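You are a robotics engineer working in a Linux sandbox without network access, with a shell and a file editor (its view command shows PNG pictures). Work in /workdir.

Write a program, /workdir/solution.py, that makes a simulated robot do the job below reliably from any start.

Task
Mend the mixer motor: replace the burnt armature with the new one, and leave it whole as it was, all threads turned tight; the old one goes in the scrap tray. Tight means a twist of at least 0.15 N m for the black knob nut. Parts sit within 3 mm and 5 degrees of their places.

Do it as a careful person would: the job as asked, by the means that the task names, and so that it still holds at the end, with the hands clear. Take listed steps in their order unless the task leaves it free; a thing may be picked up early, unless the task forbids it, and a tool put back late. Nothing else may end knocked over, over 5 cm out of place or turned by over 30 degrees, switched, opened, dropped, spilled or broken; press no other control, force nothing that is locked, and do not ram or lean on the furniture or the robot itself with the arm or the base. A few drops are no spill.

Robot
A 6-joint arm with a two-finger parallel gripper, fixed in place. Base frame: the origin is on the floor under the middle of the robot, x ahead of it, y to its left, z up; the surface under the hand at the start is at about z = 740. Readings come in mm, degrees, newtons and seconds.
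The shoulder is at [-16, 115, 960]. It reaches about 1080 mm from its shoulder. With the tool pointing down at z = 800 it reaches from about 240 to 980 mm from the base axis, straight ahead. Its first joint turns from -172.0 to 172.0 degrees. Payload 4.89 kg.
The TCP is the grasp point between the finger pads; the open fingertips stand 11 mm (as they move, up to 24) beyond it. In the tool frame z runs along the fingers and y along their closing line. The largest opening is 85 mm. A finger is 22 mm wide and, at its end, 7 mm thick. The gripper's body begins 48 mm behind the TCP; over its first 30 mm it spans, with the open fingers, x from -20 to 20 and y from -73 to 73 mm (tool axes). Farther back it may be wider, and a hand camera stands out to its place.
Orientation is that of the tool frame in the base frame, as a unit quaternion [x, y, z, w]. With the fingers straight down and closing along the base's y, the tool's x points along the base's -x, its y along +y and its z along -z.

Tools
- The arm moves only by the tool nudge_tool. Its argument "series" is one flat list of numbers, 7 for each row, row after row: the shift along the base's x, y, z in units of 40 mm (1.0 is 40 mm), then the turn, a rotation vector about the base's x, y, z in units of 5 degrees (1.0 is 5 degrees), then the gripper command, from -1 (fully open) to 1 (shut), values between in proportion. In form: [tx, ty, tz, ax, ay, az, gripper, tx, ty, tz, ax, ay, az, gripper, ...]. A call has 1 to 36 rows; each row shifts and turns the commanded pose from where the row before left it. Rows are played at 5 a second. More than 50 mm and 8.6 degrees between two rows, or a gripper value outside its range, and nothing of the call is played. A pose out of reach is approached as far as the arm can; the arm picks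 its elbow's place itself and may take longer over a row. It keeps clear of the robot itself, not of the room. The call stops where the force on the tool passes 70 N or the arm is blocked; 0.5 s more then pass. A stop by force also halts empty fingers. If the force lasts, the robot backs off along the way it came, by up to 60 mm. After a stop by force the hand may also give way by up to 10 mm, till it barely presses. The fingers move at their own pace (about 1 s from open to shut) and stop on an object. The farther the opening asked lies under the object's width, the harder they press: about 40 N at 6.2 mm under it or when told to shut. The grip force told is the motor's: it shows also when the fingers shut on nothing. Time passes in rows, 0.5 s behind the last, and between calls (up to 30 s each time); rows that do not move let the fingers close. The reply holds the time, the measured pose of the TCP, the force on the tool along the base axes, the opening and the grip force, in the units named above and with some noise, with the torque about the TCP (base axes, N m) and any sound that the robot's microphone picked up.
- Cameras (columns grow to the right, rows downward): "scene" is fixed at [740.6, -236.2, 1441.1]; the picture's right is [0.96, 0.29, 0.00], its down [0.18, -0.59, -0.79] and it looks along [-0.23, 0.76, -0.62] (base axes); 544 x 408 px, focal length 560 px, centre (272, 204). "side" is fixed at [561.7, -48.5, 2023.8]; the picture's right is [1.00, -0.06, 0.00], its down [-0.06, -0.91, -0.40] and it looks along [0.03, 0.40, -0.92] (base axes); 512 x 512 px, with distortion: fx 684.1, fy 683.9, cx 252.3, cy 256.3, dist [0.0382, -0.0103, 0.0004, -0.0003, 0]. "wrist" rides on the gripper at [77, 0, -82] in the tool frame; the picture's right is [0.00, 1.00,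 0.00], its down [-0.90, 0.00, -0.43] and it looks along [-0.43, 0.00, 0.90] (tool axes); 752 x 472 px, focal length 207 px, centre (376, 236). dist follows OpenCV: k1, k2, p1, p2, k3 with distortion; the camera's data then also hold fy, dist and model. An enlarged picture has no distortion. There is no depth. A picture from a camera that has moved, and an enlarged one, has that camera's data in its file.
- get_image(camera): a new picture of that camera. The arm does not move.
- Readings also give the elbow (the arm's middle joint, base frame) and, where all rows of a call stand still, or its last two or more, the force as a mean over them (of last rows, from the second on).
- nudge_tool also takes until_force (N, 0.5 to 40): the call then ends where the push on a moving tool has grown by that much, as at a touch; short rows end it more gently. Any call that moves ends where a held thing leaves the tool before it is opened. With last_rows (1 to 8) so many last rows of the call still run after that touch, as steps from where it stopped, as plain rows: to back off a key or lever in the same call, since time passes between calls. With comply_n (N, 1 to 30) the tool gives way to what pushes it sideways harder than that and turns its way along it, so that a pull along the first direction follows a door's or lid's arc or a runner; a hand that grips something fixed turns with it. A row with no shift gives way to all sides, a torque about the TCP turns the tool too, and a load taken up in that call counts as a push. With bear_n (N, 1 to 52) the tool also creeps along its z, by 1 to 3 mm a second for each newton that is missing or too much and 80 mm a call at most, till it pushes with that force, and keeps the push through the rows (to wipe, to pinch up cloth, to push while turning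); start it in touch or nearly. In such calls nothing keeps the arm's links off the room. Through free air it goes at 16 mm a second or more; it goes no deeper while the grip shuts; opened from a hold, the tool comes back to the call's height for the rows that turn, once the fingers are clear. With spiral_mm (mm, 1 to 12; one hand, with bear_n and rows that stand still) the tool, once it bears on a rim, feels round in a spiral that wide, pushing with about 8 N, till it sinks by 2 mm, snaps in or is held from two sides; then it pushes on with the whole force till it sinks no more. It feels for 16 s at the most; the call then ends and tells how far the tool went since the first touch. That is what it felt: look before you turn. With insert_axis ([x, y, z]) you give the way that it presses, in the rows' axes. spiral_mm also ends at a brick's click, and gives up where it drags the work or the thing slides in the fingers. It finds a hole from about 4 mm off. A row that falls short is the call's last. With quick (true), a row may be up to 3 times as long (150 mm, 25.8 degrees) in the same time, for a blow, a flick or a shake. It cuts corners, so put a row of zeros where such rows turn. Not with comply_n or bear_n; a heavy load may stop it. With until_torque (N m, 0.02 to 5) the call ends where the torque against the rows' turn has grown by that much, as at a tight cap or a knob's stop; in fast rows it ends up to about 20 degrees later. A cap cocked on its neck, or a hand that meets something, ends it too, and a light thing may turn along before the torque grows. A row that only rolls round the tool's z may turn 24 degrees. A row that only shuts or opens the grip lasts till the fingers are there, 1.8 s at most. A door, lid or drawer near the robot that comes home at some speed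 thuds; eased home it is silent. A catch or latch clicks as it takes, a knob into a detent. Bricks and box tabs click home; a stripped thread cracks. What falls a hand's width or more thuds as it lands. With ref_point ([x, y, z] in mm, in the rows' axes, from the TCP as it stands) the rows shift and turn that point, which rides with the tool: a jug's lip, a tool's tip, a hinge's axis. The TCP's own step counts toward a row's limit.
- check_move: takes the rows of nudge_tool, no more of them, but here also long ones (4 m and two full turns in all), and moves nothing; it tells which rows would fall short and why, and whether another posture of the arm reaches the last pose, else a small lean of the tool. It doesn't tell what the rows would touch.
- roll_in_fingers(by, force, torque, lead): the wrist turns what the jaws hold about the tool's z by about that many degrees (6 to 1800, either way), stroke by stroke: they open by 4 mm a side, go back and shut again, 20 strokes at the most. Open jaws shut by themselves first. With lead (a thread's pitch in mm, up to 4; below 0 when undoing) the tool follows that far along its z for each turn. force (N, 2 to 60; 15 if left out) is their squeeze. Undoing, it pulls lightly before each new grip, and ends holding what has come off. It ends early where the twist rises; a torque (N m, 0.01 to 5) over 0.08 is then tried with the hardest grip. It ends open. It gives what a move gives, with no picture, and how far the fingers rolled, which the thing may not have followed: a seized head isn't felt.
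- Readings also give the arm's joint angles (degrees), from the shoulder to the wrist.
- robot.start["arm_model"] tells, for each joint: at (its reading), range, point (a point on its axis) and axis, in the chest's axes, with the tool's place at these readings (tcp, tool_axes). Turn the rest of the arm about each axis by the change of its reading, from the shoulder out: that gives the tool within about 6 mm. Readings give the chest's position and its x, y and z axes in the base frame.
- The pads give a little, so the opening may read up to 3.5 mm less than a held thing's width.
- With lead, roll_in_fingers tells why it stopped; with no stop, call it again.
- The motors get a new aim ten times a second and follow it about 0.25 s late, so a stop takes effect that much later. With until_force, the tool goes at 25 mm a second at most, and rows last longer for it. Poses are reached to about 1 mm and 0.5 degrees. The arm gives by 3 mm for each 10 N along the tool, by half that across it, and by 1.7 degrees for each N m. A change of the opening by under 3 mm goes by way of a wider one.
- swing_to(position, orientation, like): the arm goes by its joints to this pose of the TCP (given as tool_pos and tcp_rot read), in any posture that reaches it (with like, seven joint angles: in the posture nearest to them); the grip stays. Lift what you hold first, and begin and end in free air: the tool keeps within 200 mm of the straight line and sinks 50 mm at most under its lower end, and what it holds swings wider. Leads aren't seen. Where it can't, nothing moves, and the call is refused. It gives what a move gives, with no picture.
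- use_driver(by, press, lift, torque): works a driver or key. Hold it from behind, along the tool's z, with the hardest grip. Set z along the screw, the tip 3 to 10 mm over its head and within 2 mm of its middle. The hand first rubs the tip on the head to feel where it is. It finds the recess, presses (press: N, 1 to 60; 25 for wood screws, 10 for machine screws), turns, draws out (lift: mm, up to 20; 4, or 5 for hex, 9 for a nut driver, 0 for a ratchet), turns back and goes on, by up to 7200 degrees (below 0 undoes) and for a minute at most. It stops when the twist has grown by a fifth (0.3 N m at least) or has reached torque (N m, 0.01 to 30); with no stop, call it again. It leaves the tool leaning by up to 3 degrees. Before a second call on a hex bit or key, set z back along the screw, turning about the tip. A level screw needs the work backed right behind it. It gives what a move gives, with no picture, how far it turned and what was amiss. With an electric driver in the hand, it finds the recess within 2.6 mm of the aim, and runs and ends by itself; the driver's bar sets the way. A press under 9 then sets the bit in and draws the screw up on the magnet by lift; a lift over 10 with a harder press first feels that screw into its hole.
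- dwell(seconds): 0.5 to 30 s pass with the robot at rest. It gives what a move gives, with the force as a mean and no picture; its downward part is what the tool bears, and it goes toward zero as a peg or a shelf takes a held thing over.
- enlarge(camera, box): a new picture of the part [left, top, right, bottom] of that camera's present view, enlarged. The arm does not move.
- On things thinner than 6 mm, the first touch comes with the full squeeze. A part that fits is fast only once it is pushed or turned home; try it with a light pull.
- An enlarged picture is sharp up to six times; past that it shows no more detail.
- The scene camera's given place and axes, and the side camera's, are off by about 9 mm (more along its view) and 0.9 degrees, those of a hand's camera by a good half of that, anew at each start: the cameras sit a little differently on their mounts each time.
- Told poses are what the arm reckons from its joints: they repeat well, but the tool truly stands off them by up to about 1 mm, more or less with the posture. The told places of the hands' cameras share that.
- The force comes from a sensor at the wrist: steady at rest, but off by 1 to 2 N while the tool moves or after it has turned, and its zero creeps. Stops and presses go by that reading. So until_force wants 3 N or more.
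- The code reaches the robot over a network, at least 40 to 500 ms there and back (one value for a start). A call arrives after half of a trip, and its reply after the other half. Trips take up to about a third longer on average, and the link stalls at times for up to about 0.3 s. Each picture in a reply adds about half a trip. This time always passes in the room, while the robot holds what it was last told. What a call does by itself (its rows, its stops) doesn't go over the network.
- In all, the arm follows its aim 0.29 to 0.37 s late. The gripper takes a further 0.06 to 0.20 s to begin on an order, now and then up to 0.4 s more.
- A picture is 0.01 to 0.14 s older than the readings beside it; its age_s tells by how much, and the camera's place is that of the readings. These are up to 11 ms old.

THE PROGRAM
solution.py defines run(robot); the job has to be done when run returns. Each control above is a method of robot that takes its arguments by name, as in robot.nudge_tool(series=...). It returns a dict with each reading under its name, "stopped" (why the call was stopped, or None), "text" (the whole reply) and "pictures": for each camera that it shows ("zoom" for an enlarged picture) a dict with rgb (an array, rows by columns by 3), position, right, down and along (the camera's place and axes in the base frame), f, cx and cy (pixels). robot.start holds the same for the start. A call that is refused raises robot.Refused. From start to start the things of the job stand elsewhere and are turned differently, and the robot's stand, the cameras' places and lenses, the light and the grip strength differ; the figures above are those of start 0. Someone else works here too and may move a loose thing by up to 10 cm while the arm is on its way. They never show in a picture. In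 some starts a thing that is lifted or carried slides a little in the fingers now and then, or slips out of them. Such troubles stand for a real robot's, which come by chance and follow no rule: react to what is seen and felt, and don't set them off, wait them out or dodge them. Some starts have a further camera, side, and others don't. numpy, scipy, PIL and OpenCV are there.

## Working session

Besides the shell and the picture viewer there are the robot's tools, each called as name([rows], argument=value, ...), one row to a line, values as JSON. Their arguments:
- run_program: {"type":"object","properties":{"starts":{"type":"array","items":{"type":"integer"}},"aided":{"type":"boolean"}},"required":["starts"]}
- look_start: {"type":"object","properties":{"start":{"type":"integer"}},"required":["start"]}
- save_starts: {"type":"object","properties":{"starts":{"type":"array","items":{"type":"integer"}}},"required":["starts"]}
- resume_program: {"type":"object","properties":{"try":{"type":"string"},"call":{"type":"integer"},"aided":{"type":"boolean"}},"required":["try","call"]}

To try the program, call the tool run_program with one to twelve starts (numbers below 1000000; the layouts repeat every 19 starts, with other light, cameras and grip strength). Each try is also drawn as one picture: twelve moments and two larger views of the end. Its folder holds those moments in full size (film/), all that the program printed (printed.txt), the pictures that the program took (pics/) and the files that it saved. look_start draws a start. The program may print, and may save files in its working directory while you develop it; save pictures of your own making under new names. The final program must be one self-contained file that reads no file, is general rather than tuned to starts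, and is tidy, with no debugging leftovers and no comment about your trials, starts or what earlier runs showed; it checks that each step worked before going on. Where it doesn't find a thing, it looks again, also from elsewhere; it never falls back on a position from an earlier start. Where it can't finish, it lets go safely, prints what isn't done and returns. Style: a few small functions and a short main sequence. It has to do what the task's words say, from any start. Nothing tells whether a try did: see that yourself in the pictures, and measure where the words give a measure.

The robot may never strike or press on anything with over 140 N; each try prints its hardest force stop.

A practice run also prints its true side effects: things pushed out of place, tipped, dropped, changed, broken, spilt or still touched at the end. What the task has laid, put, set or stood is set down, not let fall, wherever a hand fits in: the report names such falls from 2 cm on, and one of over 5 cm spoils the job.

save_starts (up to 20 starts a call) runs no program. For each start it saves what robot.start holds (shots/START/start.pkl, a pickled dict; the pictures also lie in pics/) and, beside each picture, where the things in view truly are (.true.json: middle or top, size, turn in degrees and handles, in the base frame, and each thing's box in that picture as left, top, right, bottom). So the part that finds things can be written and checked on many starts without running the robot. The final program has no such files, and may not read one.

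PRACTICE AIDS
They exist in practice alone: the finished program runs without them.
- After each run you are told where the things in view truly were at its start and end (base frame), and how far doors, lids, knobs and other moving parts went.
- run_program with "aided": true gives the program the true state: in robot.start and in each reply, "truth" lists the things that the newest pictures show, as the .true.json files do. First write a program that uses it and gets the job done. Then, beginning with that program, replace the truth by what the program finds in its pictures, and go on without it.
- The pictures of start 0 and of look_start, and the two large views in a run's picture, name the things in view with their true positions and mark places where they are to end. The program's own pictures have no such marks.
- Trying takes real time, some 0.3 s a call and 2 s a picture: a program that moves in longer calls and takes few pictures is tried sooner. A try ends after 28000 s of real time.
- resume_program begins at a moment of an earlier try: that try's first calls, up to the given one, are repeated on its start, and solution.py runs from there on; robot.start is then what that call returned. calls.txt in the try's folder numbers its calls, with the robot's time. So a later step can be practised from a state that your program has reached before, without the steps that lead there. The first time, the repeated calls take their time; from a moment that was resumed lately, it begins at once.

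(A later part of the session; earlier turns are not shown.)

run_program(starts=[104,105,106,107,108,109,110,111,112,113,114,115])

```text
start 104: the program ran to its end; ended at 1253 s after 270 calls; force stops 0; side effects: none; picture: runs/035_start104/film.png
truly, at the start (base frame, mm): new armature middle [711.0, 444.0, 803.0], turned -37.0 degrees; bearing bridge middle [574.0, 489.0, 837.0], turned -45.0 degrees; black knob nut middle [546.0, 518.0, 858.0], turned -45.0 degrees; black knob nut middle [602.0, 461.0, 858.0], turned -45.0 degrees; burnt armature middle [574.0, 489.0, 807.0], turned -45.0 degrees; mixer scrap top [594.0, 630.0, 744.0], turned -124.0 degrees
truly, at the end (base frame, mm): new armature middle [573.0, 489.0, 807.0], turned -81.0 degrees; bearing bridge middle [574.0, 490.0, 837.0], turned -45.0 degrees; black knob nut middle [545.0, 518.0, 858.0], turned 107.0 degrees; black knob nut middle [602.0, 461.0, 858.0], turned 117.0 degrees; burnt armature middle [591.0, 639.0, 763.0], turned -123.0 degrees; mixer scrap top [594.0, 630.0, 744.0], turned -124.0 degrees; mixer motor frame middle [574.0, 489.0, 802.0], turned -45.0 degrees; armature stand middle [711.0, 444.0, 749.0], turned -37.0 degrees; scrap tray middle [594.0, 630.0, 755.0], turned -124.0 degrees; canopy middle [419.0, 779.0, 774.0], turned -45.0 degrees; lock nut middle [334.0, 709.0, 747.0], turned -45.0 degrees; leaflet middle [770.0, 782.0, 873.0], turned -35.0 degrees

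start 105: the program ran to its end; ended at 1654 s after 377 calls; force stops 0; side effects: none; picture: runs/035_start105/film.png
truly, at the start (base frame, mm): new armature middle [771.0, 429.0, 803.0], turned -58.0 degrees; bearing bridge middle [539.0, 454.0, 837.0], turned -45.0 degrees; black knob nut middle [510.0, 482.0, 858.0], turned -45.0 degrees; black knob nut middle [567.0, 426.0, 858.0], turned -45.0 degrees; burnt armature middle [539.0, 454.0, 807.0], turned -45.0 degrees; mixer scrap top [632.0, 601.0, 744.0], turned 28.0 degrees; mixer motor frame middle [539.0, 454.0, 802.0], turned -45.0 degrees
truly, at the end (base frame, mm): new armature middle [538.0, 454.0, 807.0], turned -89.0 degrees; bearing bridge middle [538.0, 455.0, 837.0], turned -46.0 degrees; black knob nut middle [510.0, 482.0, 858.0], turned -80.0 degrees; black knob nut middle [566.0, 426.0, 858.0], turned 90.0 degrees; burnt armature middle [637.0, 596.0, 763.0], turned 28.0 degrees; mixer scrap top [632.0, 601.0, 744.0], turned 28.0 degrees; mixer motor frame middle [538.0, 454.0, 802.0], turned -45.0 degrees; scrap tray middle [632.0, 601.0, 755.0], turned 28.0 degrees; armature stand middle [771.0, 429.0, 749.0], turned -58.0 degrees; canopy middle [383.0, 744.0, 774.0], turned -45.0 degrees; lock nut middle [298.0, 673.0, 747.0], turned -45.0 degrees
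Trouble in 'park the knob nut': the knob nut has slipped out
Trouble in 'park the bearing bridge': stopped in row 8: the held thing left the tool; the commanded pose is now the measured one

start 106: the program ran to its end; ended at 1199 s after 254 calls; force stops 0; side effects: none; picture: runs/035_start106/film.png
truly, at the start (base frame, mm): new armature middle [787.0, 470.0, 803.0], turned -31.0 degrees; bearing bridge middle [539.0, 454.0, 837.0], turned -45.0 degrees; black knob nut middle [511.0, 482.0, 858.0], turned -45.0 degrees; black knob nut middle [567.0, 426.0, 858.0], turned -45.0 degrees; burnt armature middle [539.0, 454.0, 807.0], turned -45.0 degrees; mixer scrap top [612.0, 600.0, 744.0], turned -87.0 degrees; thumb nut middle [218.0, 754.0, 752.0], turned -45.0 degrees; thumb nut middle [257.0, 714.0, 752.0], turned -45.0 degrees; thumb nut middle [178.0, 793.0, 752.0], turned -45.0 degrees; lock nut middle [298.0, 673.0, 747.0], turned -45.0 degrees; canopy middle [383.0, 744.0, 774.0], turned -45.0 degrees; capacitor carrier middle [281.0, 832.0, 748.0], turned -45.0 degrees; bottom cover middle [156.0, 963.0, 771.0], turned -45.0 degrees
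truly, at the end (base frame, mm): new armature middle [539.0, 454.0, 807.0], turned -65.0 degrees; bearing bridge middle [539.0, 454.0, 837.0], turned -45.0 degrees; black knob nut middle [510.0, 482.0, 858.0], turned 103.0 degrees; black knob nut middle [567.0, 426.0, 858.0], turned 117.0 degrees; burnt armature middle [603.0, 607.0, 763.0], turned -86.0 degrees; mixer scrap top [612.0, 600.0, 744.0], turned -87.0 degrees; mixer motor frame middle [539.0, 454.0, 802.0], turned -45.0 degrees; scrap tray middle [612.0, 600.0, 755.0], turned -87.0 degrees; armature stand middle [787.0, 470.0, 749.0], turned -31.0 degrees; canopy middle [383.0, 744.0, 774.0], turned -45.0 degrees; lock nut middle [298.0, 673.0, 747.0], turned -45.0 degrees
Trouble in 'park the knob nut': the knob nut has slipped out

start 107: the program ran to its end; ended at 1117 s after 269 calls; force stops 0; side effects: none; picture: runs/035_start107/film.png
truly, at the start (base frame, mm): new armature middle [730.0, 695.0, 803.0], turned -62.0 degrees; bearing bridge middle [539.0, 595.0, 837.0], turned -45.0 degrees; black knob nut middle [511.0, 624.0, 858.0], turned -45.0 degrees; black knob nut middle [567.0, 567.0, 858.0], turned -45.0 degrees; burnt armature middle [539.0, 595.0, 807.0], turned -45.0 degrees; mixer scrap top [479.0, 763.0, 744.0], turned -68.0 degrees; mixer motor frame middle [539.0, 595.0, 802.0], turned -45.0 degrees; scrap tray middle [479.0, 763.0, 755.0], turned -68.0 degrees
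truly, at the end (base frame, mm): new armature middle [539.0, 596.0, 807.0], turned -127.0 degrees; bearing bridge middle [539.0, 595.0, 837.0], turned -46.0 degrees; black knob nut middle [510.0, 624.0, 858.0], turned 102.0 degrees; black knob nut middle [567.0, 567.0, 858.0], turned 113.0 degrees; burnt armature middle [475.0, 756.0, 763.0], turned -69.0 degrees; mixer scrap top [480.0, 763.0, 744.0], turned -68.0 degrees; mixer motor frame middle [538.0, 595.0, 802.0], turned -45.0 degrees; scrap tray middle [480.0, 763.0, 755.0], turned -68.0 degrees; armature stand middle [730.0, 695.0, 749.0], turned -62.0 degrees; canopy middle [383.0, 885.0, 774.0], turned -45.0 degrees; lock nut middle [298.0, 815.0, 747.0], turned -45.0 degrees

start 108: the program ran to its end; ended at 1146 s after 260 calls; force stops 0; side effects: none; picture: runs/035_start108/film.png
truly, at the start (base frame, mm): new armature middle [782.0, 490.0, 803.0], turned -24.0 degrees; bearing bridge middle [680.0, 454.0, 837.0], turned -45.0 degrees; black knob nut middle [652.0, 482.0, 858.0], turned -45.0 degrees; black knob nut middle [709.0, 426.0, 858.0], turned -45.0 degrees; burnt armature middle [680.0, 454.0, 807.0], turned -45.0 degrees; mixer scrap top [728.0, 628.0, 744.0], turned -40.0 degrees; mixer motor frame middle [680.0, 454.0, 802.0], turned -45.0 degrees; lock nut middle [440.0, 673.0, 747.0], turned -45.0 degrees; thumb nut middle [399.0, 714.0, 752.0], turned -45.0 degrees; canopy middle [525.0, 744.0, 774.0], turned -45.0 degrees
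truly, at the end (base frame, mm): new armature middle [680.0, 454.0, 807.0], turned -58.0 degrees; bearing bridge middle [680.0, 454.0, 837.0], turned -45.0 degrees; black knob nut middle [651.0, 482.0, 858.0], turned 90.0 degrees; black knob nut middle [708.0, 426.0, 858.0], turned -57.0 degrees; burnt armature middle [734.0, 616.0, 763.0], turned -43.0 degrees; mixer scrap top [728.0, 628.0, 744.0], turned -40.0 degrees; mixer motor frame middle [680.0, 454.0, 802.0], turned -45.0 degrees; armature stand middle [782.0, 490.0, 749.0], turned -24.0 degrees; scrap tray middle [728.0, 628.0, 755.0], turned -40.0 degrees; canopy middle [525.0, 744.0, 774.0], turned -45.0 degrees; lock nut middle [440.0, 673.0, 747.0], turned -45.0 degrees

start 109: the program ran to its end; ended at 1249 s after 280 calls; force stops 0; side effects: none; picture: runs/035_start109/film.png
truly, at the start (base frame, mm): new armature middle [749.0, 356.0, 803.0], turned -53.0 degrees; bearing bridge middle [574.0, 348.0, 837.0], turned -45.0 degrees; black knob nut middle [546.0, 376.0, 858.0], turned -45.0 degrees; black knob nut middle [602.0, 320.0, 858.0], turned -45.0 degrees; burnt armature middle [574.0, 348.0, 807.0], turned -45.0 degrees; mixer scrap top [560.0, 551.0, 744.0], turned -39.0 degrees; lock nut middle [334.0, 567.0, 747.0], turned -45.0 degrees; mixer motor frame middle [574.0, 348.0, 802.0], turned -45.0 degrees; thumb nut middle [293.0, 608.0, 752.0], turned -45.0 degrees; canopy middle [419.0, 638.0, 774.0], turned -45.0 degrees; thumb nut middle [253.0, 648.0, 752.0], turned -45.0 degrees; scrap tray middle [560.0, 551.0, 755.0], turned -39.0 degrees; thumb nut middle [214.0, 687.0, 752.0], turned -45.0 degrees
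truly, at the end (base frame, mm): new armature middle [574.0, 348.0, 807.0], turned -91.0 degrees; bearing bridge middle [574.0, 347.0, 837.0], turned -45.0 degrees; black knob nut middle [545.0, 376.0, 858.0], turned 94.0 degrees; black knob nut middle [602.0, 319.0, 858.0], turned -55.0 degrees; burnt armature middle [556.0, 543.0, 763.0], turned -41.0 degrees; mixer scrap top [560.0, 551.0, 744.0], turned -39.0 degrees; mixer motor frame middle [574.0, 348.0, 802.0], turned -45.0 degrees; armature stand middle [727.0, 354.0, 749.0], turned -53.0 degrees; scrap tray middle [560.0, 551.0, 755.0], turned -39.0 degrees; canopy middle [419.0, 638.0, 774.0], turned -45.0 degrees; lock nut middle [334.0, 567.0, 747.0], turned -45.0 degrees
Trouble in 'mount the new armature': the new armature has slipped out

start 110: the program ran to its end; ended at 1166 s after 272 calls; force stops 0; side effects: none; picture: runs/035_start110/film.png
truly, at the start (base frame, mm): new armature middle [652.0, 345.0, 803.0], turned -43.0 degrees; bearing bridge middle [503.0, 348.0, 837.0], turned -45.0 degrees; black knob nut middle [475.0, 376.0, 858.0], turned -45.0 degrees; black knob nut middle [532.0, 320.0, 858.0], turned -45.0 degrees; burnt armature middle [503.0, 348.0, 807.0], turned -45.0 degrees; mixer scrap top [568.0, 507.0, 744.0], turned -46.0 degrees; mixer motor frame middle [503.0, 348.0, 802.0], turned -45.0 degrees; armature stand middle [652.0, 345.0, 749.0], turned -43.0 degrees
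truly, at the end (base frame, mm): new armature middle [503.0, 348.0, 807.0], turned -74.0 degrees; bearing bridge middle [503.0, 348.0, 837.0], turned -45.0 degrees; black knob nut middle [475.0, 376.0, 858.0], turned 117.0 degrees; black knob nut middle [531.0, 319.0, 858.0], turned -72.0 degrees; burnt armature middle [566.0, 502.0, 763.0], turned -48.0 degrees; mixer scrap top [568.0, 507.0, 744.0], turned -46.0 degrees; mixer motor frame middle [503.0, 348.0, 802.0], turned -45.0 degrees; armature stand middle [652.0, 345.0, 749.0], turned -43.0 degrees; scrap tray middle [568.0, 507.0, 755.0], turned -46.0 degrees; canopy middle [348.0, 638.0, 774.0], turned -45.0 degrees; lock nut middle [263.0, 567.0, 747.0], turned -45.0 degrees

start 111: the program ran to its end; ended at 1151 s after 251 calls; force stops 0; side effects: none; picture: runs/035_start111/film.png
truly, at the start (base frame, mm): new armature middle [804.0, 409.0, 803.0], turned -60.0 degrees; bearing bridge middle [645.0, 490.0, 837.0], turned -45.0 degrees; black knob nut middle [616.0, 518.0, 858.0], turned -45.0 degrees; black knob nut middle [673.0, 461.0, 858.0], turned -45.0 degrees; burnt armature middle [645.0, 490.0, 807.0], turned -45.0 degrees; mixer scrap top [634.0, 719.0, 744.0], turned -41.0 degrees
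truly, at the end (base frame, mm): new armature middle [645.0, 489.0, 807.0], turned -90.0 degrees; bearing bridge middle [645.0, 489.0, 837.0], turned -46.0 degrees; black knob nut middle [617.0, 518.0, 858.0], turned 112.0 degrees; black knob nut middle [673.0, 461.0, 858.0], turned 126.0 degrees; burnt armature middle [633.0, 711.0, 763.0], turned -41.0 degrees; mixer scrap top [634.0, 719.0, 744.0], turned -41.0 degrees; mixer motor frame middle [645.0, 489.0, 802.0], turned -45.0 degrees; armature stand middle [804.0, 409.0, 749.0], turned -60.0 degrees; scrap tray middle [634.0, 719.0, 755.0], turned -41.0 degrees; canopy middle [489.0, 779.0, 774.0], turned -45.0 degrees; lock nut middle [404.0, 709.0, 747.0], turned -45.0 degrees

start 112: the program ran to its end; ended at 1238 s after 283 calls; force stops 0; side effects: none; picture: runs/035_start112/film.png
truly, at the start (base frame, mm): new armature middle [709.0, 614.0, 803.0], turned -81.0 degrees; bearing bridge middle [539.0, 525.0, 837.0], turned -45.0 degrees; black knob nut middle [511.0, 553.0, 858.0], turned -45.0 degrees; black knob nut middle [567.0, 496.0, 858.0], turned -45.0 degrees; burnt armature middle [539.0, 525.0, 807.0], turned -45.0 degrees; mixer scrap top [466.0, 689.0, 744.0], turned 141.0 degrees
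truly, at the end (base frame, mm): new armature middle [539.0, 525.0, 807.0], turned -127.0 degrees; bearing bridge middle [539.0, 525.0, 837.0], turned -46.0 degrees; black knob nut middle [511.0, 553.0, 858.0], turned 109.0 degrees; black knob nut middle [567.0, 496.0, 858.0], turned -68.0 degrees; burnt armature middle [468.0, 673.0, 763.0], turned -33.0 degrees; mixer scrap top [466.0, 689.0, 744.0], turned 141.0 degrees; mixer motor frame middle [539.0, 525.0, 802.0], turned -45.0 degrees; scrap tray middle [466.0, 689.0, 755.0], turned 141.0 degrees; armature stand middle [709.0, 614.0, 749.0], turned -81.0 degrees; canopy middle [383.0, 815.0, 774.0], turned -45.0 degrees; lock nut middle [298.0, 744.0, 747.0], turned -45.0 degrees
Trouble in 'mount the bearing bridge': stopped in row 1: the held thing left the tool; the commanded pose is now the measured one

start 113: the program ran to its end; ended at 1259 s after 249 calls; force stops 0; side effects: none; picture: runs/035_start113/film.png
truly, at the start (base frame, mm): new armature middle [774.0, 406.0, 803.0], turned -82.0 degrees; bearing bridge middle [539.0, 383.0, 837.0], turned -45.0 degrees; black knob nut middle [511.0, 412.0, 858.0], turned -45.0 degrees; black knob nut middle [567.0, 355.0, 858.0], turned -45.0 degrees; burnt armature middle [539.0, 383.0, 807.0], turned -45.0 degrees; mixer scrap top [554.0, 576.0, 744.0], turned -27.0 degrees; thumb nut middle [257.0, 643.0, 752.0], turned -45.0 degrees; lock nut middle [298.0, 602.0, 747.0], turned -45.0 degrees; thumb nut middle [218.0, 683.0, 752.0], turned -45.0 degrees; thumb nut middle [178.0, 723.0, 752.0], turned -45.0 degrees; canopy middle [383.0, 673.0, 774.0], turned -45.0 degrees; capacitor carrier middle [281.0, 762.0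, 748.0], turned -45.0 degrees
truly, at the end (base frame, mm): new armature middle [538.0, 383.0, 807.0], turned -115.0 degrees; bearing bridge middle [539.0, 384.0, 837.0], turned -45.0 degrees; black knob nut middle [510.0, 412.0, 858.0], turned 102.0 degrees; black knob nut middle [567.0, 355.0, 858.0], turned -80.0 degrees; burnt armature middle [554.0, 565.0, 763.0], turned -29.0 degrees; mixer scrap top [554.0, 576.0, 744.0], turned -27.0 degrees; mixer motor frame middle [538.0, 383.0, 802.0], turned -45.0 degrees; scrap tray middle [554.0, 576.0, 755.0], turned -27.0 degrees; armature stand middle [774.0, 406.0, 749.0], turned -82.0 degrees; canopy middle [383.0, 673.0, 774.0], turned -45.0 degrees; lock nut middle [298.0, 602.0, 747.0], turned -45.0 degrees

start 114: the program ran to its end; ended at 1194 s after 266 calls; force stops 0; side effects: none; picture: runs/035_start114/film.png
truly, at the start (base frame, mm): new armature middle [781.0, 332.0, 803.0], turned -63.0 degrees; bearing bridge middle [574.0, 348.0, 837.0], turned -45.0 degrees; black knob nut middle [546.0, 376.0, 858.0], turned -45.0 degrees; black knob nut middle [602.0, 320.0, 858.0], turned -45.0 degrees; burnt armature middle [574.0, 348.0, 807.0], turned -45.0 degrees; mixer scrap top [617.0, 518.0, 744.0], turned 121.0 degrees; mixer motor frame middle [574.0, 348.0, 802.0], turned -45.0 degrees; canopy middle [419.0, 638.0, 774.0], turned -45.0 degrees; lock nut middle [334.0, 567.0, 747.0], turned -45.0 degrees; scrap tray middle [617.0, 518.0, 755.0], turned 121.0 degrees; thumb nut middle [293.0, 608.0, 752.0], turned -45.0 degrees; thumb nut middle [253.0, 648.0, 752.0], turned -45.0 degrees; shaft cap middle [465.0, 747.0, 747.0], turned -45.0 degrees; capacitor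 carrier middle [316.0, 726.0, 748.0], turned -45.0 degrees; thumb nut middle [214.0, 687.0, 752.0], turned -45.0 degrees; terminal block middle [419.0, 793.0, 752.0], turned -45.0 degrees
truly, at the end (base frame, mm): new armature middle [574.0, 348.0, 807.0], turned -95.0 degrees; bearing bridge middle [575.0, 348.0, 837.0], turned -45.0 degrees; black knob nut middle [546.0, 376.0, 858.0], turned -96.0 degrees; black knob nut middle [602.0, 319.0, 858.0], turned -53.0 degrees; burnt armature middle [616.0, 515.0, 763.0], turned -61.0 degrees; mixer scrap top [617.0, 518.0, 744.0], turned 121.0 degrees; mixer motor frame middle [574.0, 348.0, 802.0], turned -45.0 degrees; scrap tray middle [617.0, 518.0, 755.0], turned 121.0 degrees; armature stand middle [781.0, 332.0, 749.0], turned -63.0 degrees; canopy middle [419.0, 638.0, 774.0], turned -45.0 degrees; lock nut middle [334.0, 567.0, 747.0], turned -45.0 degrees

start 115: the program ran to its end; ended at 1172 s after 272 calls; force stops 0; side effects: none; picture: runs/035_start115/film.png
truly, at the start (base frame, mm): new armature middle [646.0, 436.0, 803.0], turned -42.0 degrees; bearing bridge middle [468.0, 454.0, 837.0], turned -45.0 degrees; black knob nut middle [440.0, 482.0, 858.0], turned -45.0 degrees; black knob nut middle [496.0, 426.0, 858.0], turned -45.0 degrees; burnt armature middle [468.0, 454.0, 807.0], turned -45.0 degrees; mixer scrap top [491.0, 644.0, 744.0], turned 44.0 degrees; mixer motor frame middle [468.0, 454.0, 802.0], turned -45.0 degrees; armature stand middle [646.0, 436.0, 749.0], turned -42.0 degrees; scrap tray middle [491.0, 644.0, 755.0], turned 44.0 degrees
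truly, at the end (base frame, mm): new armature middle [468.0, 454.0, 807.0], turned -76.0 degrees; bearing bridge middle [468.0, 454.0, 837.0], turned -45.0 degrees; black knob nut middle [440.0, 482.0, 858.0], turned 88.0 degrees; black knob nut middle [496.0, 426.0, 858.0], turned 133.0 degrees; burnt armature middle [493.0, 635.0, 763.0], turned 45.0 degrees; mixer scrap top [491.0, 644.0, 744.0], turned 44.0 degrees; mixer motor frame middle [468.0, 454.0, 802.0], turned -45.0 degrees; armature stand middle [646.0, 436.0, 749.0], turned -42.0 degrees; scrap tray middle [491.0, 644.0, 755.0], turned 44.0 degrees; canopy middle [313.0, 744.0, 774.0], turned -45.0 degrees; lock nut middle [228.0, 673.0, 747.0], turned -45.0 degrees
```

View /workdir/runs/035_start109/film.png

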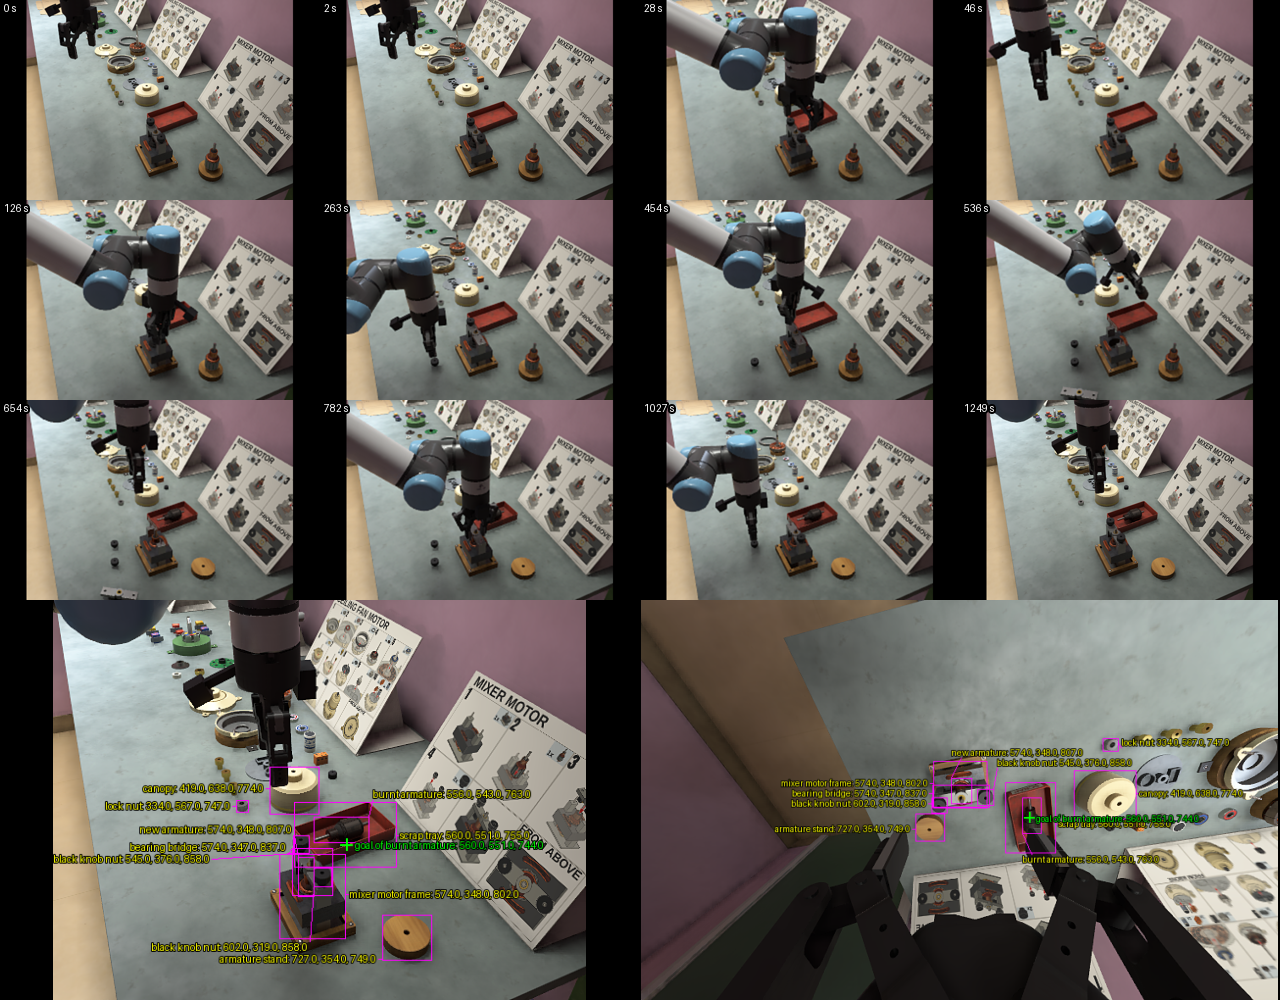

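```bash
cd /workdir && cat runs/035_start109/printed.txt; echo ----; cat runs/035_start105/printed.txt; echo ---; sed -n 1,420p solution.py
```

```text
Trouble in 'mount the new armature': the new armature has slipped out
----
Trouble in 'park the knob nut': the knob nut has slipped out
Trouble in 'park the bearing bridge': stopped in row 8: the held thing left the tool; the commanded pose is now the measured one
---
"""Mend the mixer motor: knob nuts and bearing bridge off, burnt armature into the scrap tray, new armature in,
bridge and nuts back on, nuts tight.

Each thing is modelled by a few blocks and drums, and is found by laying the model's edges on those of the pictures.
A step that goes wrong raises a Mishap; the part is then looked for anew and the step is tried again.
Lengths are in mm, angles in degrees, forces in N; a pose is a 4 x 4 matrix.
"""
import functools
import itertools

import cv2
import numpy as np
from numpy.linalg import inv as inverse, norm
from scipy.spatial.distance import cdist
from scipy.spatial.transform import Rotation

X, Y, Z = np.eye(3)
TABLE = 740.0               # height of the table top
STUDS = (40, -40)           # the studs' places along the motor's x
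PITCH, THREAD = 0.8, 5.0    # the studs' pitch, and how far a nut runs down on its thread
TIGHT = 0.35                # N m that the nuts are turned to, well over the 0.15 that count as tight
PADS = 15.7                 # how far beyond the TCP a part is held
WRIST = 242                 # how far behind the TCP the wrist is
SPREAD = 14                 # how much wider than a part the fingers open
ROOMS = (5, 0.5)            # clearance round the hand: wished for, and least
STEEPEST = 63               # the hand's largest lean
ATTEMPTS, SEARCHES = 10, 2  # mishaps, and fruitless searches, after which a step is given up


# ---------------------------------------------------------------- poses

def shift(by):
    pose = np.eye(4)
    pose[:3, 3] = by
    return pose


def turn(by):
    pose = np.eye(4)
    pose[:3, :3] = cv2.Rodrigues(np.radians(by))[0]
    return pose


def moved(pose, points):
    return points @ pose[:3, :3].T + pose[:3, 3]


def rotvec(pose):
    return Rotation.from_matrix(pose[:3, :3]).as_rotvec(degrees=True)


def unit(vectors):
    return vectors / (np.linalg.norm(vectors, axis=-1, keepdims=True) + 1e-12)


def wrap(angle):
    return (angle + 180) % 360 - 180


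def bearing(vector):
    return np.degrees(np.arctan2(vector[1], vector[0]))


def angle_between(a, b):
    return np.degrees(np.arccos(np.clip(unit(a) @ unit(b), -1, 1)))


# ---------------------------------------------------------------- shapes

DIRECTIONS = 12  # a picture's evidence has one map for each edge direction, then one for each colour
WARM, RED, DARK, GREY = range(DIRECTIONS, DIRECTIONS + 4)
RAYS = unit(np.random.default_rng(0).normal(size=(4000, 3)))


def ring(x, y, z, radius):
    """Points of a level circle, each with its tangent."""
    a = np.linspace(0, 2 * np.pi, int(16 + 2 * radius), endpoint=False)
    return np.c_[x + radius * np.cos(a), y + radius * np.sin(a), z + 0 * a, -np.sin(a), np.cos(a), 0 * a]


def line(a, b):
    """Points of a straight edge, each with its tangent."""
    points = np.linspace(a, b, int(5 + norm(b - a) / 3))[1:-1]
    return np.c_[points, np.tile(unit(b - a), (len(points), 1))]


class Solid:
    """A convex body: its bounding planes, its sharp edges and points strewn over its skin."""

    def __init__(self, middle, half, normals, offsets, edges, colour, cone=None):
        self.planes = np.c_[normals, -offsets - normals @ middle]
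        rays = RAYS[:int(20 + half @ np.roll(half, 1) / 4)] * half
        self.skin = middle + rays / (rays @ normals.T / offsets).max(1, keepdims=True)
        self.edges, self.colour, self.cone = np.vstack(edges), colour, cone

    def outline(self, eye):
        """The sharp edges and, for a round body, the two lines that bound it as seen from the eye."""
        if self.cone is None:
            return self.edges
        foot, top, r0, r1 = self.cone
        sight = eye - foot
        cosine = (r0 + (r1 - r0) * sight[2] / (top - foot)[2]) / (norm(sight[:2]) + 1e-9)
        if abs(cosine) >= 1:
            return self.edges
        sides = [turn(Z * (bearing(sight) + s * np.degrees(np.arccos(cosine))))[:3, 0] for s in (1, -1)]
        return np.vstack([self.edges] + [line(foot + r0 * side, top + r1 * side) for side in sides])

    def hides(self, points, eye):
        """For each point, whether the body stands between it and the eye."""
        here = points @ self.planes[:, :3].T + self.planes[:, 3] + 0.15
        there = self.planes @ np.r_[eye, 1] + 0.15
        cross = here / (here - there + 1e-12)
        enter = np.where(here > 0, np.where(there > 0, 2, cross), 0).max(1)
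        leave = np.where((here <= 0) & (there > 0), cross, 1).min(1)
        return enter < leave

    def distance(self, points):
        return (points @ self.planes[:, :3].T + self.planes[:, 3]).max(1)


def block(xs, ys, zs, colour=GREY):
    corners = np.array(list(itertools.product(xs, ys, zs)), float)
    half = np.ptp(corners, axis=0) / 2
    edges = [line(a, b) for a, b in itertools.combinations(corners, 2) if (a != b).sum() == 1]
    return Solid(corners.mean(0), half, np.r_[np.eye(3), -np.eye(3)], np.r_[half, half], edges, colour)


def drum(zs, radii, colour=GREY, x=0.0):
    """An upright cylinder or, with two radii, a cone."""
    (z0, z1), (r0, r1) = zs, np.broadcast_to(radii, 2)
    foot, top, radius = np.array([x, 0, z0]), np.array([x, 0, z1]), (r0 + r1) / 2
    sides = unit(ring(0, 0, (r0 - r1) / (z1 - z0), 1)[:, :3])
    offsets = np.r_[0.985 * radius * norm(sides[:, :2], axis=1), (z1 - z0) / 2, (z1 - z0) / 2]
    return Solid((foot + top) / 2, np.array([radius, radius, (z1 - z0) / 2]), np.vstack([sides, Z, -Z]), offsets,
                 [ring(x, 0, z0, r0), ring(x, 0, z1, r1)], colour, (foot, top, r0, r1))


class Thing:
    """Solids that move as one.

    marks: further edges; bore: the radius of a hole along z; holds: poses where the fingers take it, across its
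    width along y; tilts: rotation vectors with which it may be found; rests: those with which it is set down for
    a new grip; haunts: the places that it was taken from or brought to.
    """

    def __init__(self, name, solids, marks=(), is_round=False, bore=0, holds=(), width=0, tilts=(0 * X,), rests=(),
                 pose=np.eye(4)):
        self.name, self.solids, self.marks, self.is_round, self.bore = name, solids, list(marks), is_round, bore
        self.holds, self.width, self.tilts, self.rests, self.pose, self.haunts = holds, width, tilts, rests, pose, []
        self.skin = np.vstack([solid.skin for solid in solids])
        self.colours = np.concatenate([[solid.colour] * len(solid.skin) for solid in solids])
        self.centre = Z * (self.skin[:, 2].min() + self.skin[:, 2].max()) / 2
        self.radius = norm(self.skin - self.centre, axis=1).max()

    @property
    def middle(self):
        return moved(self.pose, self.centre)

    @property
    def upright(self):
        return angle_between(Z, self.pose[:3, 2]) < 15

    def outline(self, eye):
        edges = np.vstack([solid.outline(moved(inverse(self.pose), eye)) for solid in self.solids] + self.marks)
        return np.c_[moved(self.pose, edges[:, :3]), edges[:, 3:] @ self.pose[:3, :3].T]

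    def distance(self, points):
        points = moved(inverse(self.pose), points)
        return np.maximum(np.min([solid.distance(points) for solid in self.solids], axis=0),
                          self.bore - norm(points[:, :2], axis=1))

    def has_room(self, pose, others, give):
        """Whether, at this pose, it is neither deeper in the table than the give nor largely inside the others."""
        core = moved(pose, 0.75 * self.skin + 0.25 * self.centre)
        return moved(pose, self.skin)[:, 2].min() > TABLE - give and np.mean(clearance(core, others) < 0) < 0.35


def clearance(points, things):
    """Each point's distance from the table or the nearest of the things."""
    return np.min([points[:, 2] - TABLE] + [thing.distance(points) for thing in things], axis=0)


def in_sight(points, eye, things):
    seen = np.ones(len(points), bool)
    for thing in things:
        local = moved(inverse(thing.pose), np.vstack([points, eye]))
        for solid in thing.solids:
            seen[seen] = ~solid.hides(local[:-1][seen], local[-1])
    return seen


def pair(xs, ys, zs, colour=GREY):
    """A block and its twin, half a turn away."""
    return [block(np.multiply(xs, side), np.multiply(ys, side), zs, colour) for side in (1, -1)]


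def walls(x, y, thickness, height, colour):
    return (pair((-x, x), (y - thickness, y), (0, height), colour)
            + pair((x - thickness, x), (-y, y), (0, height), colour))


# ---------------------------------------------------------------- the things of the job, each with its foot at z = 0

def make_frame():
    return Thing("motor frame", [block((-48, 48), (-35, 35), (36, 66))] + pair((32.5, 48), (-12, 12), (10, 98))
                 + [drum((98, 117), 2.4, x=x) for x in STUDS], [ring(0, 0, 66, 21.6)], bore=21.6)


def make_bridge():
    return Thing("bearing bridge", pair((9, 49.8), (-11.9, 11.9), (14, 24)) + [drum((14, 27), 12)]
                 + pair((15.3, 29.6), (-9.6, 9.6), (0, 14), DARK),
                 [ring(0, 0, 27, 7), ring(0, 0, 27, 4.45), ring(0, 0, 14, 6.4)]
                 + [ring(x, 0, z, 3.6) for x in STUDS for z in (14, 24)],
                 holds=[shift(18 * Z)] + [shift([x, 0, 12]) @ turn(X * a) for x in (27, -27) for a in (90, -90)],
                 width=24, tilts=[*np.outer((0, 35, 71, 90, 135, 180), X), 30 * Y, 90 * Y], rests=(90 * Y, -90 * Y))


def make_nut():
    return Thing("knob nut", [drum((0, 8.6), 7, DARK), drum((8.6, 20), 12.1, DARK)],
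                 [ring(0, 0, z, 2.95) for z in (0, 20)], is_round=True, holds=[shift(13 * Z)], width=24,
                 tilts=np.outer((0, 30, 58, 90, 120, 150, 180), X), rests=(0 * X, 90 * X))


def make_armature(name, copper):
    return Thing(name, [drum((0, 112.8), 4), drum((112.8, 114), (4, 2.8)), drum((25.6, 56), 20.45),
                        drum((17.5, 20.6), (15.1, 17.7), copper), drum((20.6, 60.3), 17.7, copper),
                        drum((60.3, 69), (17.7, 11.3), copper), drum((69, 85), 11.4, copper)], [ring(0, 0, 85, 8.8)],
                 is_round=True, holds=[shift(78 * Z)], width=22.8, tilts=np.outer(range(0, 109, 18), X), rests=[90 * X])


def make_tray():
    return Thing("scrap tray", walls(85, 47.5, 2, 30, RED) + [block((-85, 85), (-47.5, 47.5), (0, 3), RED)])


def make_stand():
    return Thing("armature stand", [drum((0, 18), 36, WARM)], is_round=True, bore=5)


def make_nest():
    return Thing("motor", walls(62, 48, 11.5, 20, WARM))


def make_hand(pose, gap, whole=True):
    """The gripper round its TCP; the whole hand has the wrist and the camera too."""
    tip, pad = np.interp(gap, [0, 24, 50, 70, 85], [24, 23.7, 20.8, 16, 11]), gap / 2
    return Thing("hand", pair((-11, 11), (pad, pad + 7), (tip - 42, tip))
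                 + pair((-8, 8), (pad + 7, pad + 14), (tip - 42, tip - 5))
                 + pair((-19, 19), (pad + 2, pad + 30), (tip - 75, tip - 42))
                 + [block((-20, 20), (-65, 65), (-80, -42))]
                 + whole * [drum((-200, -78), 45), block((55, 100), (-23, 23), (-115, -72))], pose=pose)


@functools.cache
def hand_skin(gap):
    return make_hand(np.eye(4), gap).skin


# ---------------------------------------------------------------- the arm

class Mishap(Exception):
    """A step did not work out; it may be tried again."""


class Lost(Mishap):
    """A search of the whole table did not turn a thing up."""


def hand_pose(position, heading, lean=(0, 0, 0)):
    """Fingers down, the hand camera looking along the heading, then leaned by a level rotation vector."""
    return shift(position) @ turn(lean) @ turn(Z * heading) @ turn(Y * 180)


def heading_and_lean(pose):
    """The inverse of hand_pose."""
    lean = unit(np.cross(-Z, pose[:3, 2])) * angle_between(-Z, pose[:3, 2])
    return bearing(-(turn(-lean) @ pose)[:3, 0]), lean


class Arm:
    """The newest reading, and the pose (aim) and opening that the robot is told."""

    def __init__(self, robot):
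        self.robot, self.reading, self.model = robot, robot.start, robot.start["arm_model"]
        self.chest = shift(self.reading["chest position"])
        self.chest[:3, :3] = np.transpose(self.reading["chest axes"])
        self.base = moved(self.chest, np.array(self.model["point"][0]))
        self.aim, self.opening = self.pose, self.gap

    @property
    def pose(self):
        pose = shift(self.reading["tool_pos"])
        pose[:3, :3] = Rotation.from_quat(self.reading["tcp_rot"]).as_matrix()
        return pose

    @property
    def gap(self):
        return self.reading["finger_gap"]

    @property
    def pinching(self):
        return self.gap > 4 and self.reading["grasp_force"] > 5

    def wrist_turn(self, pose):
        """Roughly the last joint's angle at this pose."""
        return wrap(bearing(pose[:3, 3] - self.base) - 11 - heading_and_lean(pose)[0])

    def reaches(self, pose):
        """Whether the arm gets there with some room left in every joint."""
        model, goal = self.model, inverse(self.chest) @ pose
        home = shift(model["tcp"])
        home[:3, :3] = np.transpose(model["tool_axes"])
        joints, (low, high) = np.array(model["at"]), np.transpose(model["range"])
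        joints[0], joints[-1] = bearing(pose[:3, 3] - self.base) - 11, self.wrist_turn(pose)
        room = np.minimum(10, (high - low) / 2)
        for _ in range(20):
            chain, hinges = np.eye(4), []
            for point, axis, angle in zip(np.array(model["point"]), np.array(model["axis"]), joints - model["at"]):
                hinges.append((moved(chain, point), chain[:3, :3] @ axis))
                chain = chain @ shift(point) @ turn(axis * angle) @ shift(-point)
            tool = chain @ home
            error = np.r_[goal[:3, 3] - tool[:3, 3], 200 * np.radians(rotvec(goal @ inverse(tool)))]
            if norm(error) < 0.5:
                return True
            slopes = np.array([np.r_[np.cross(axis, tool[:3, 3] - point), 200 * axis] for point, axis in hinges])
            step = np.degrees(np.linalg.solve(slopes @ slopes.T + 50 * np.eye(len(joints)), slopes @ error))
            joints = np.clip(joints + step * min(1, 25 / abs(step).max()), low + room, high - room)
        return False

    def path(self, start, end, step=45.0):
        """Poses, one a row, along a straight line; the wrist turns the way that its range allows."""
        (h0, lean0), (h1, lean1) = heading_and_lean(start), heading_and_lean(end)
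        rough = self.wrist_turn(start) - self.wrist_turn(end)
        sweep = rough + wrap(h1 - h0 - rough)
        way = end[:3, 3] - start[:3, 3]
        rows = int(max(norm(way) / step, (abs(sweep) + norm(lean1 - lean0)) / 8.4)) + 1
        return [hand_pose(start[:3, 3] + t * way, h0 + t * sweep, lean0 + t * (lean1 - lean0))
                for t in np.arange(1, rows + 1) / rows]

    def play(self, poses, **options):
        """Go through the poses; True if a force or a torque ended the move early."""
        for rows in (poses[first:first + 36] for first in range(0, len(poses), 36)):
            series = [[*(end - start)[:3, 3] / 40, *rotvec(end @ inverse(start)) / 5, max(1 - self.opening / 42.5, -1)]
                      for start, end in zip([self.aim, *rows], rows)]
            series = np.round(series, 5).ravel().tolist()
            if len(rows) > 2 and not options and "would fall short" in self.robot.check_move(series=series)["text"]:
                raise Mishap("the way leads out of reach")
            self.reading = self.robot.nudge_tool(series=series, **options)
            stopped, short = self.reading["stopped"], "out of reach" in self.reading["text"]
            self.aim = self.pose if stopped or short or "bear_n" in options else rows[-1]
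            if short or stopped and "asked" not in stopped and "bear_n" not in options:
                raise Mishap(stopped or "a pose was out of reach")
            if stopped:
                return True
        return False

    def go(self, *waypoints, step=45.0, **options):
        """Play the straight lines through the waypoints, in rows of at most this step."""
        legs = zip((self.aim, *waypoints), waypoints)
        return self.play([pose for start, end in legs for pose in self.path(start, end, step)], **options)

    def settle(self, pose, within=0.5):
        """Go to a pose near by and take out what the joints leave over."""
        for _ in range(4):
            self.go(pose)
            off, twist = self.pose[:3, 3] - pose[:3, 3], rotvec(self.pose @ inverse(pose))
            if norm(off[:2]) < within and norm(twist) < 0.4:
                return
            self.aim = shift(pose[:3, 3] + 0.7 * off) @ turn(0.7 * twist) @ shift(-pose[:3, 3]) @ pose

    def grip(self, opening):
        self.opening = opening
        self.play([self.aim])


# ---------------------------------------------------------------- seeing

def told_pose(picture):
    pose = shift(picture["position"])
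    pose[:3, :3] = Rotation.from_matrix(np.c_[picture["right"], picture["down"], picture["along"]]).as_matrix()
    return pose


class View:
    """A picture from a camera that stands off its told pose by the mount; the hand hides a part of it."""

    def __init__(self, picture, mount, hand):
        self.rgb, self.f = picture["rgb"].astype(np.float32), picture["f"]
        self.centre, self.size = np.array([picture["cx"], picture["cy"]]) - 0.5, np.array(self.rgb.shape[1::-1])
        self.told, self.mount, self.hand = told_pose(picture), mount, hand
        tone = cv2.GaussianBlur(16 * np.sqrt(self.rgb), (0, 0), 0.8)
        dx, dy = cv2.Sobel(tone, -1, 1, 0) / 8, cv2.Sobel(tone, -1, 0, 1) / 8
        self.grain = np.dstack([(dy * dy - dx * dx).sum(2), (-2 * dx * dy).sum(2)])
        r, g, b = cv2.split(cv2.GaussianBlur(self.rgb, (0, 0), 1) + 1)
        ruddy, yellowness = (r > 1.5 * b) & (r > 1.15 * g), (g - b) / np.maximum(r - b, 1)
        dark = np.clip(4 - 5 * g / np.percentile(np.maximum(r, g), 70), 0, 1) * ~ruddy
        self.hues = np.dstack([ruddy & (yellowness > 0.3), ruddy & (yellowness < 0.3), dark, -np.float32(ruddy)])

    @property
    def pose(self):
        return self.told @ self.mount

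    def pixels(self, points):
        seen = moved(inverse(self.pose), points)
        return seen[..., :2] / np.maximum(seen[..., 2:], 1) * self.f + self.centre

    def scale(self, point):
        """Pixels for each mm at this point."""
        return self.f / max(moved(inverse(self.pose), point)[2], 30)

    def shows(self, points, things):
        inside = (abs(self.pixels(points) - self.size / 2) < self.size / 2 - 3).all(1)
        return inside & in_sight(points, self.pose[:3, 3], [self.hand, *things])

    def covered(self, things):
        """The pixels that the things take up."""
        mask = np.zeros(self.rgb.shape[:2], np.uint8)
        for thing in things:
            for solid in thing.solids:
                corners = np.clip(self.pixels(moved(thing.pose, solid.edges[:, :3])), -9999, 9999)
                cv2.fillConvexPoly(mask, cv2.convexHull(corners.astype(np.int32)), 1)
```

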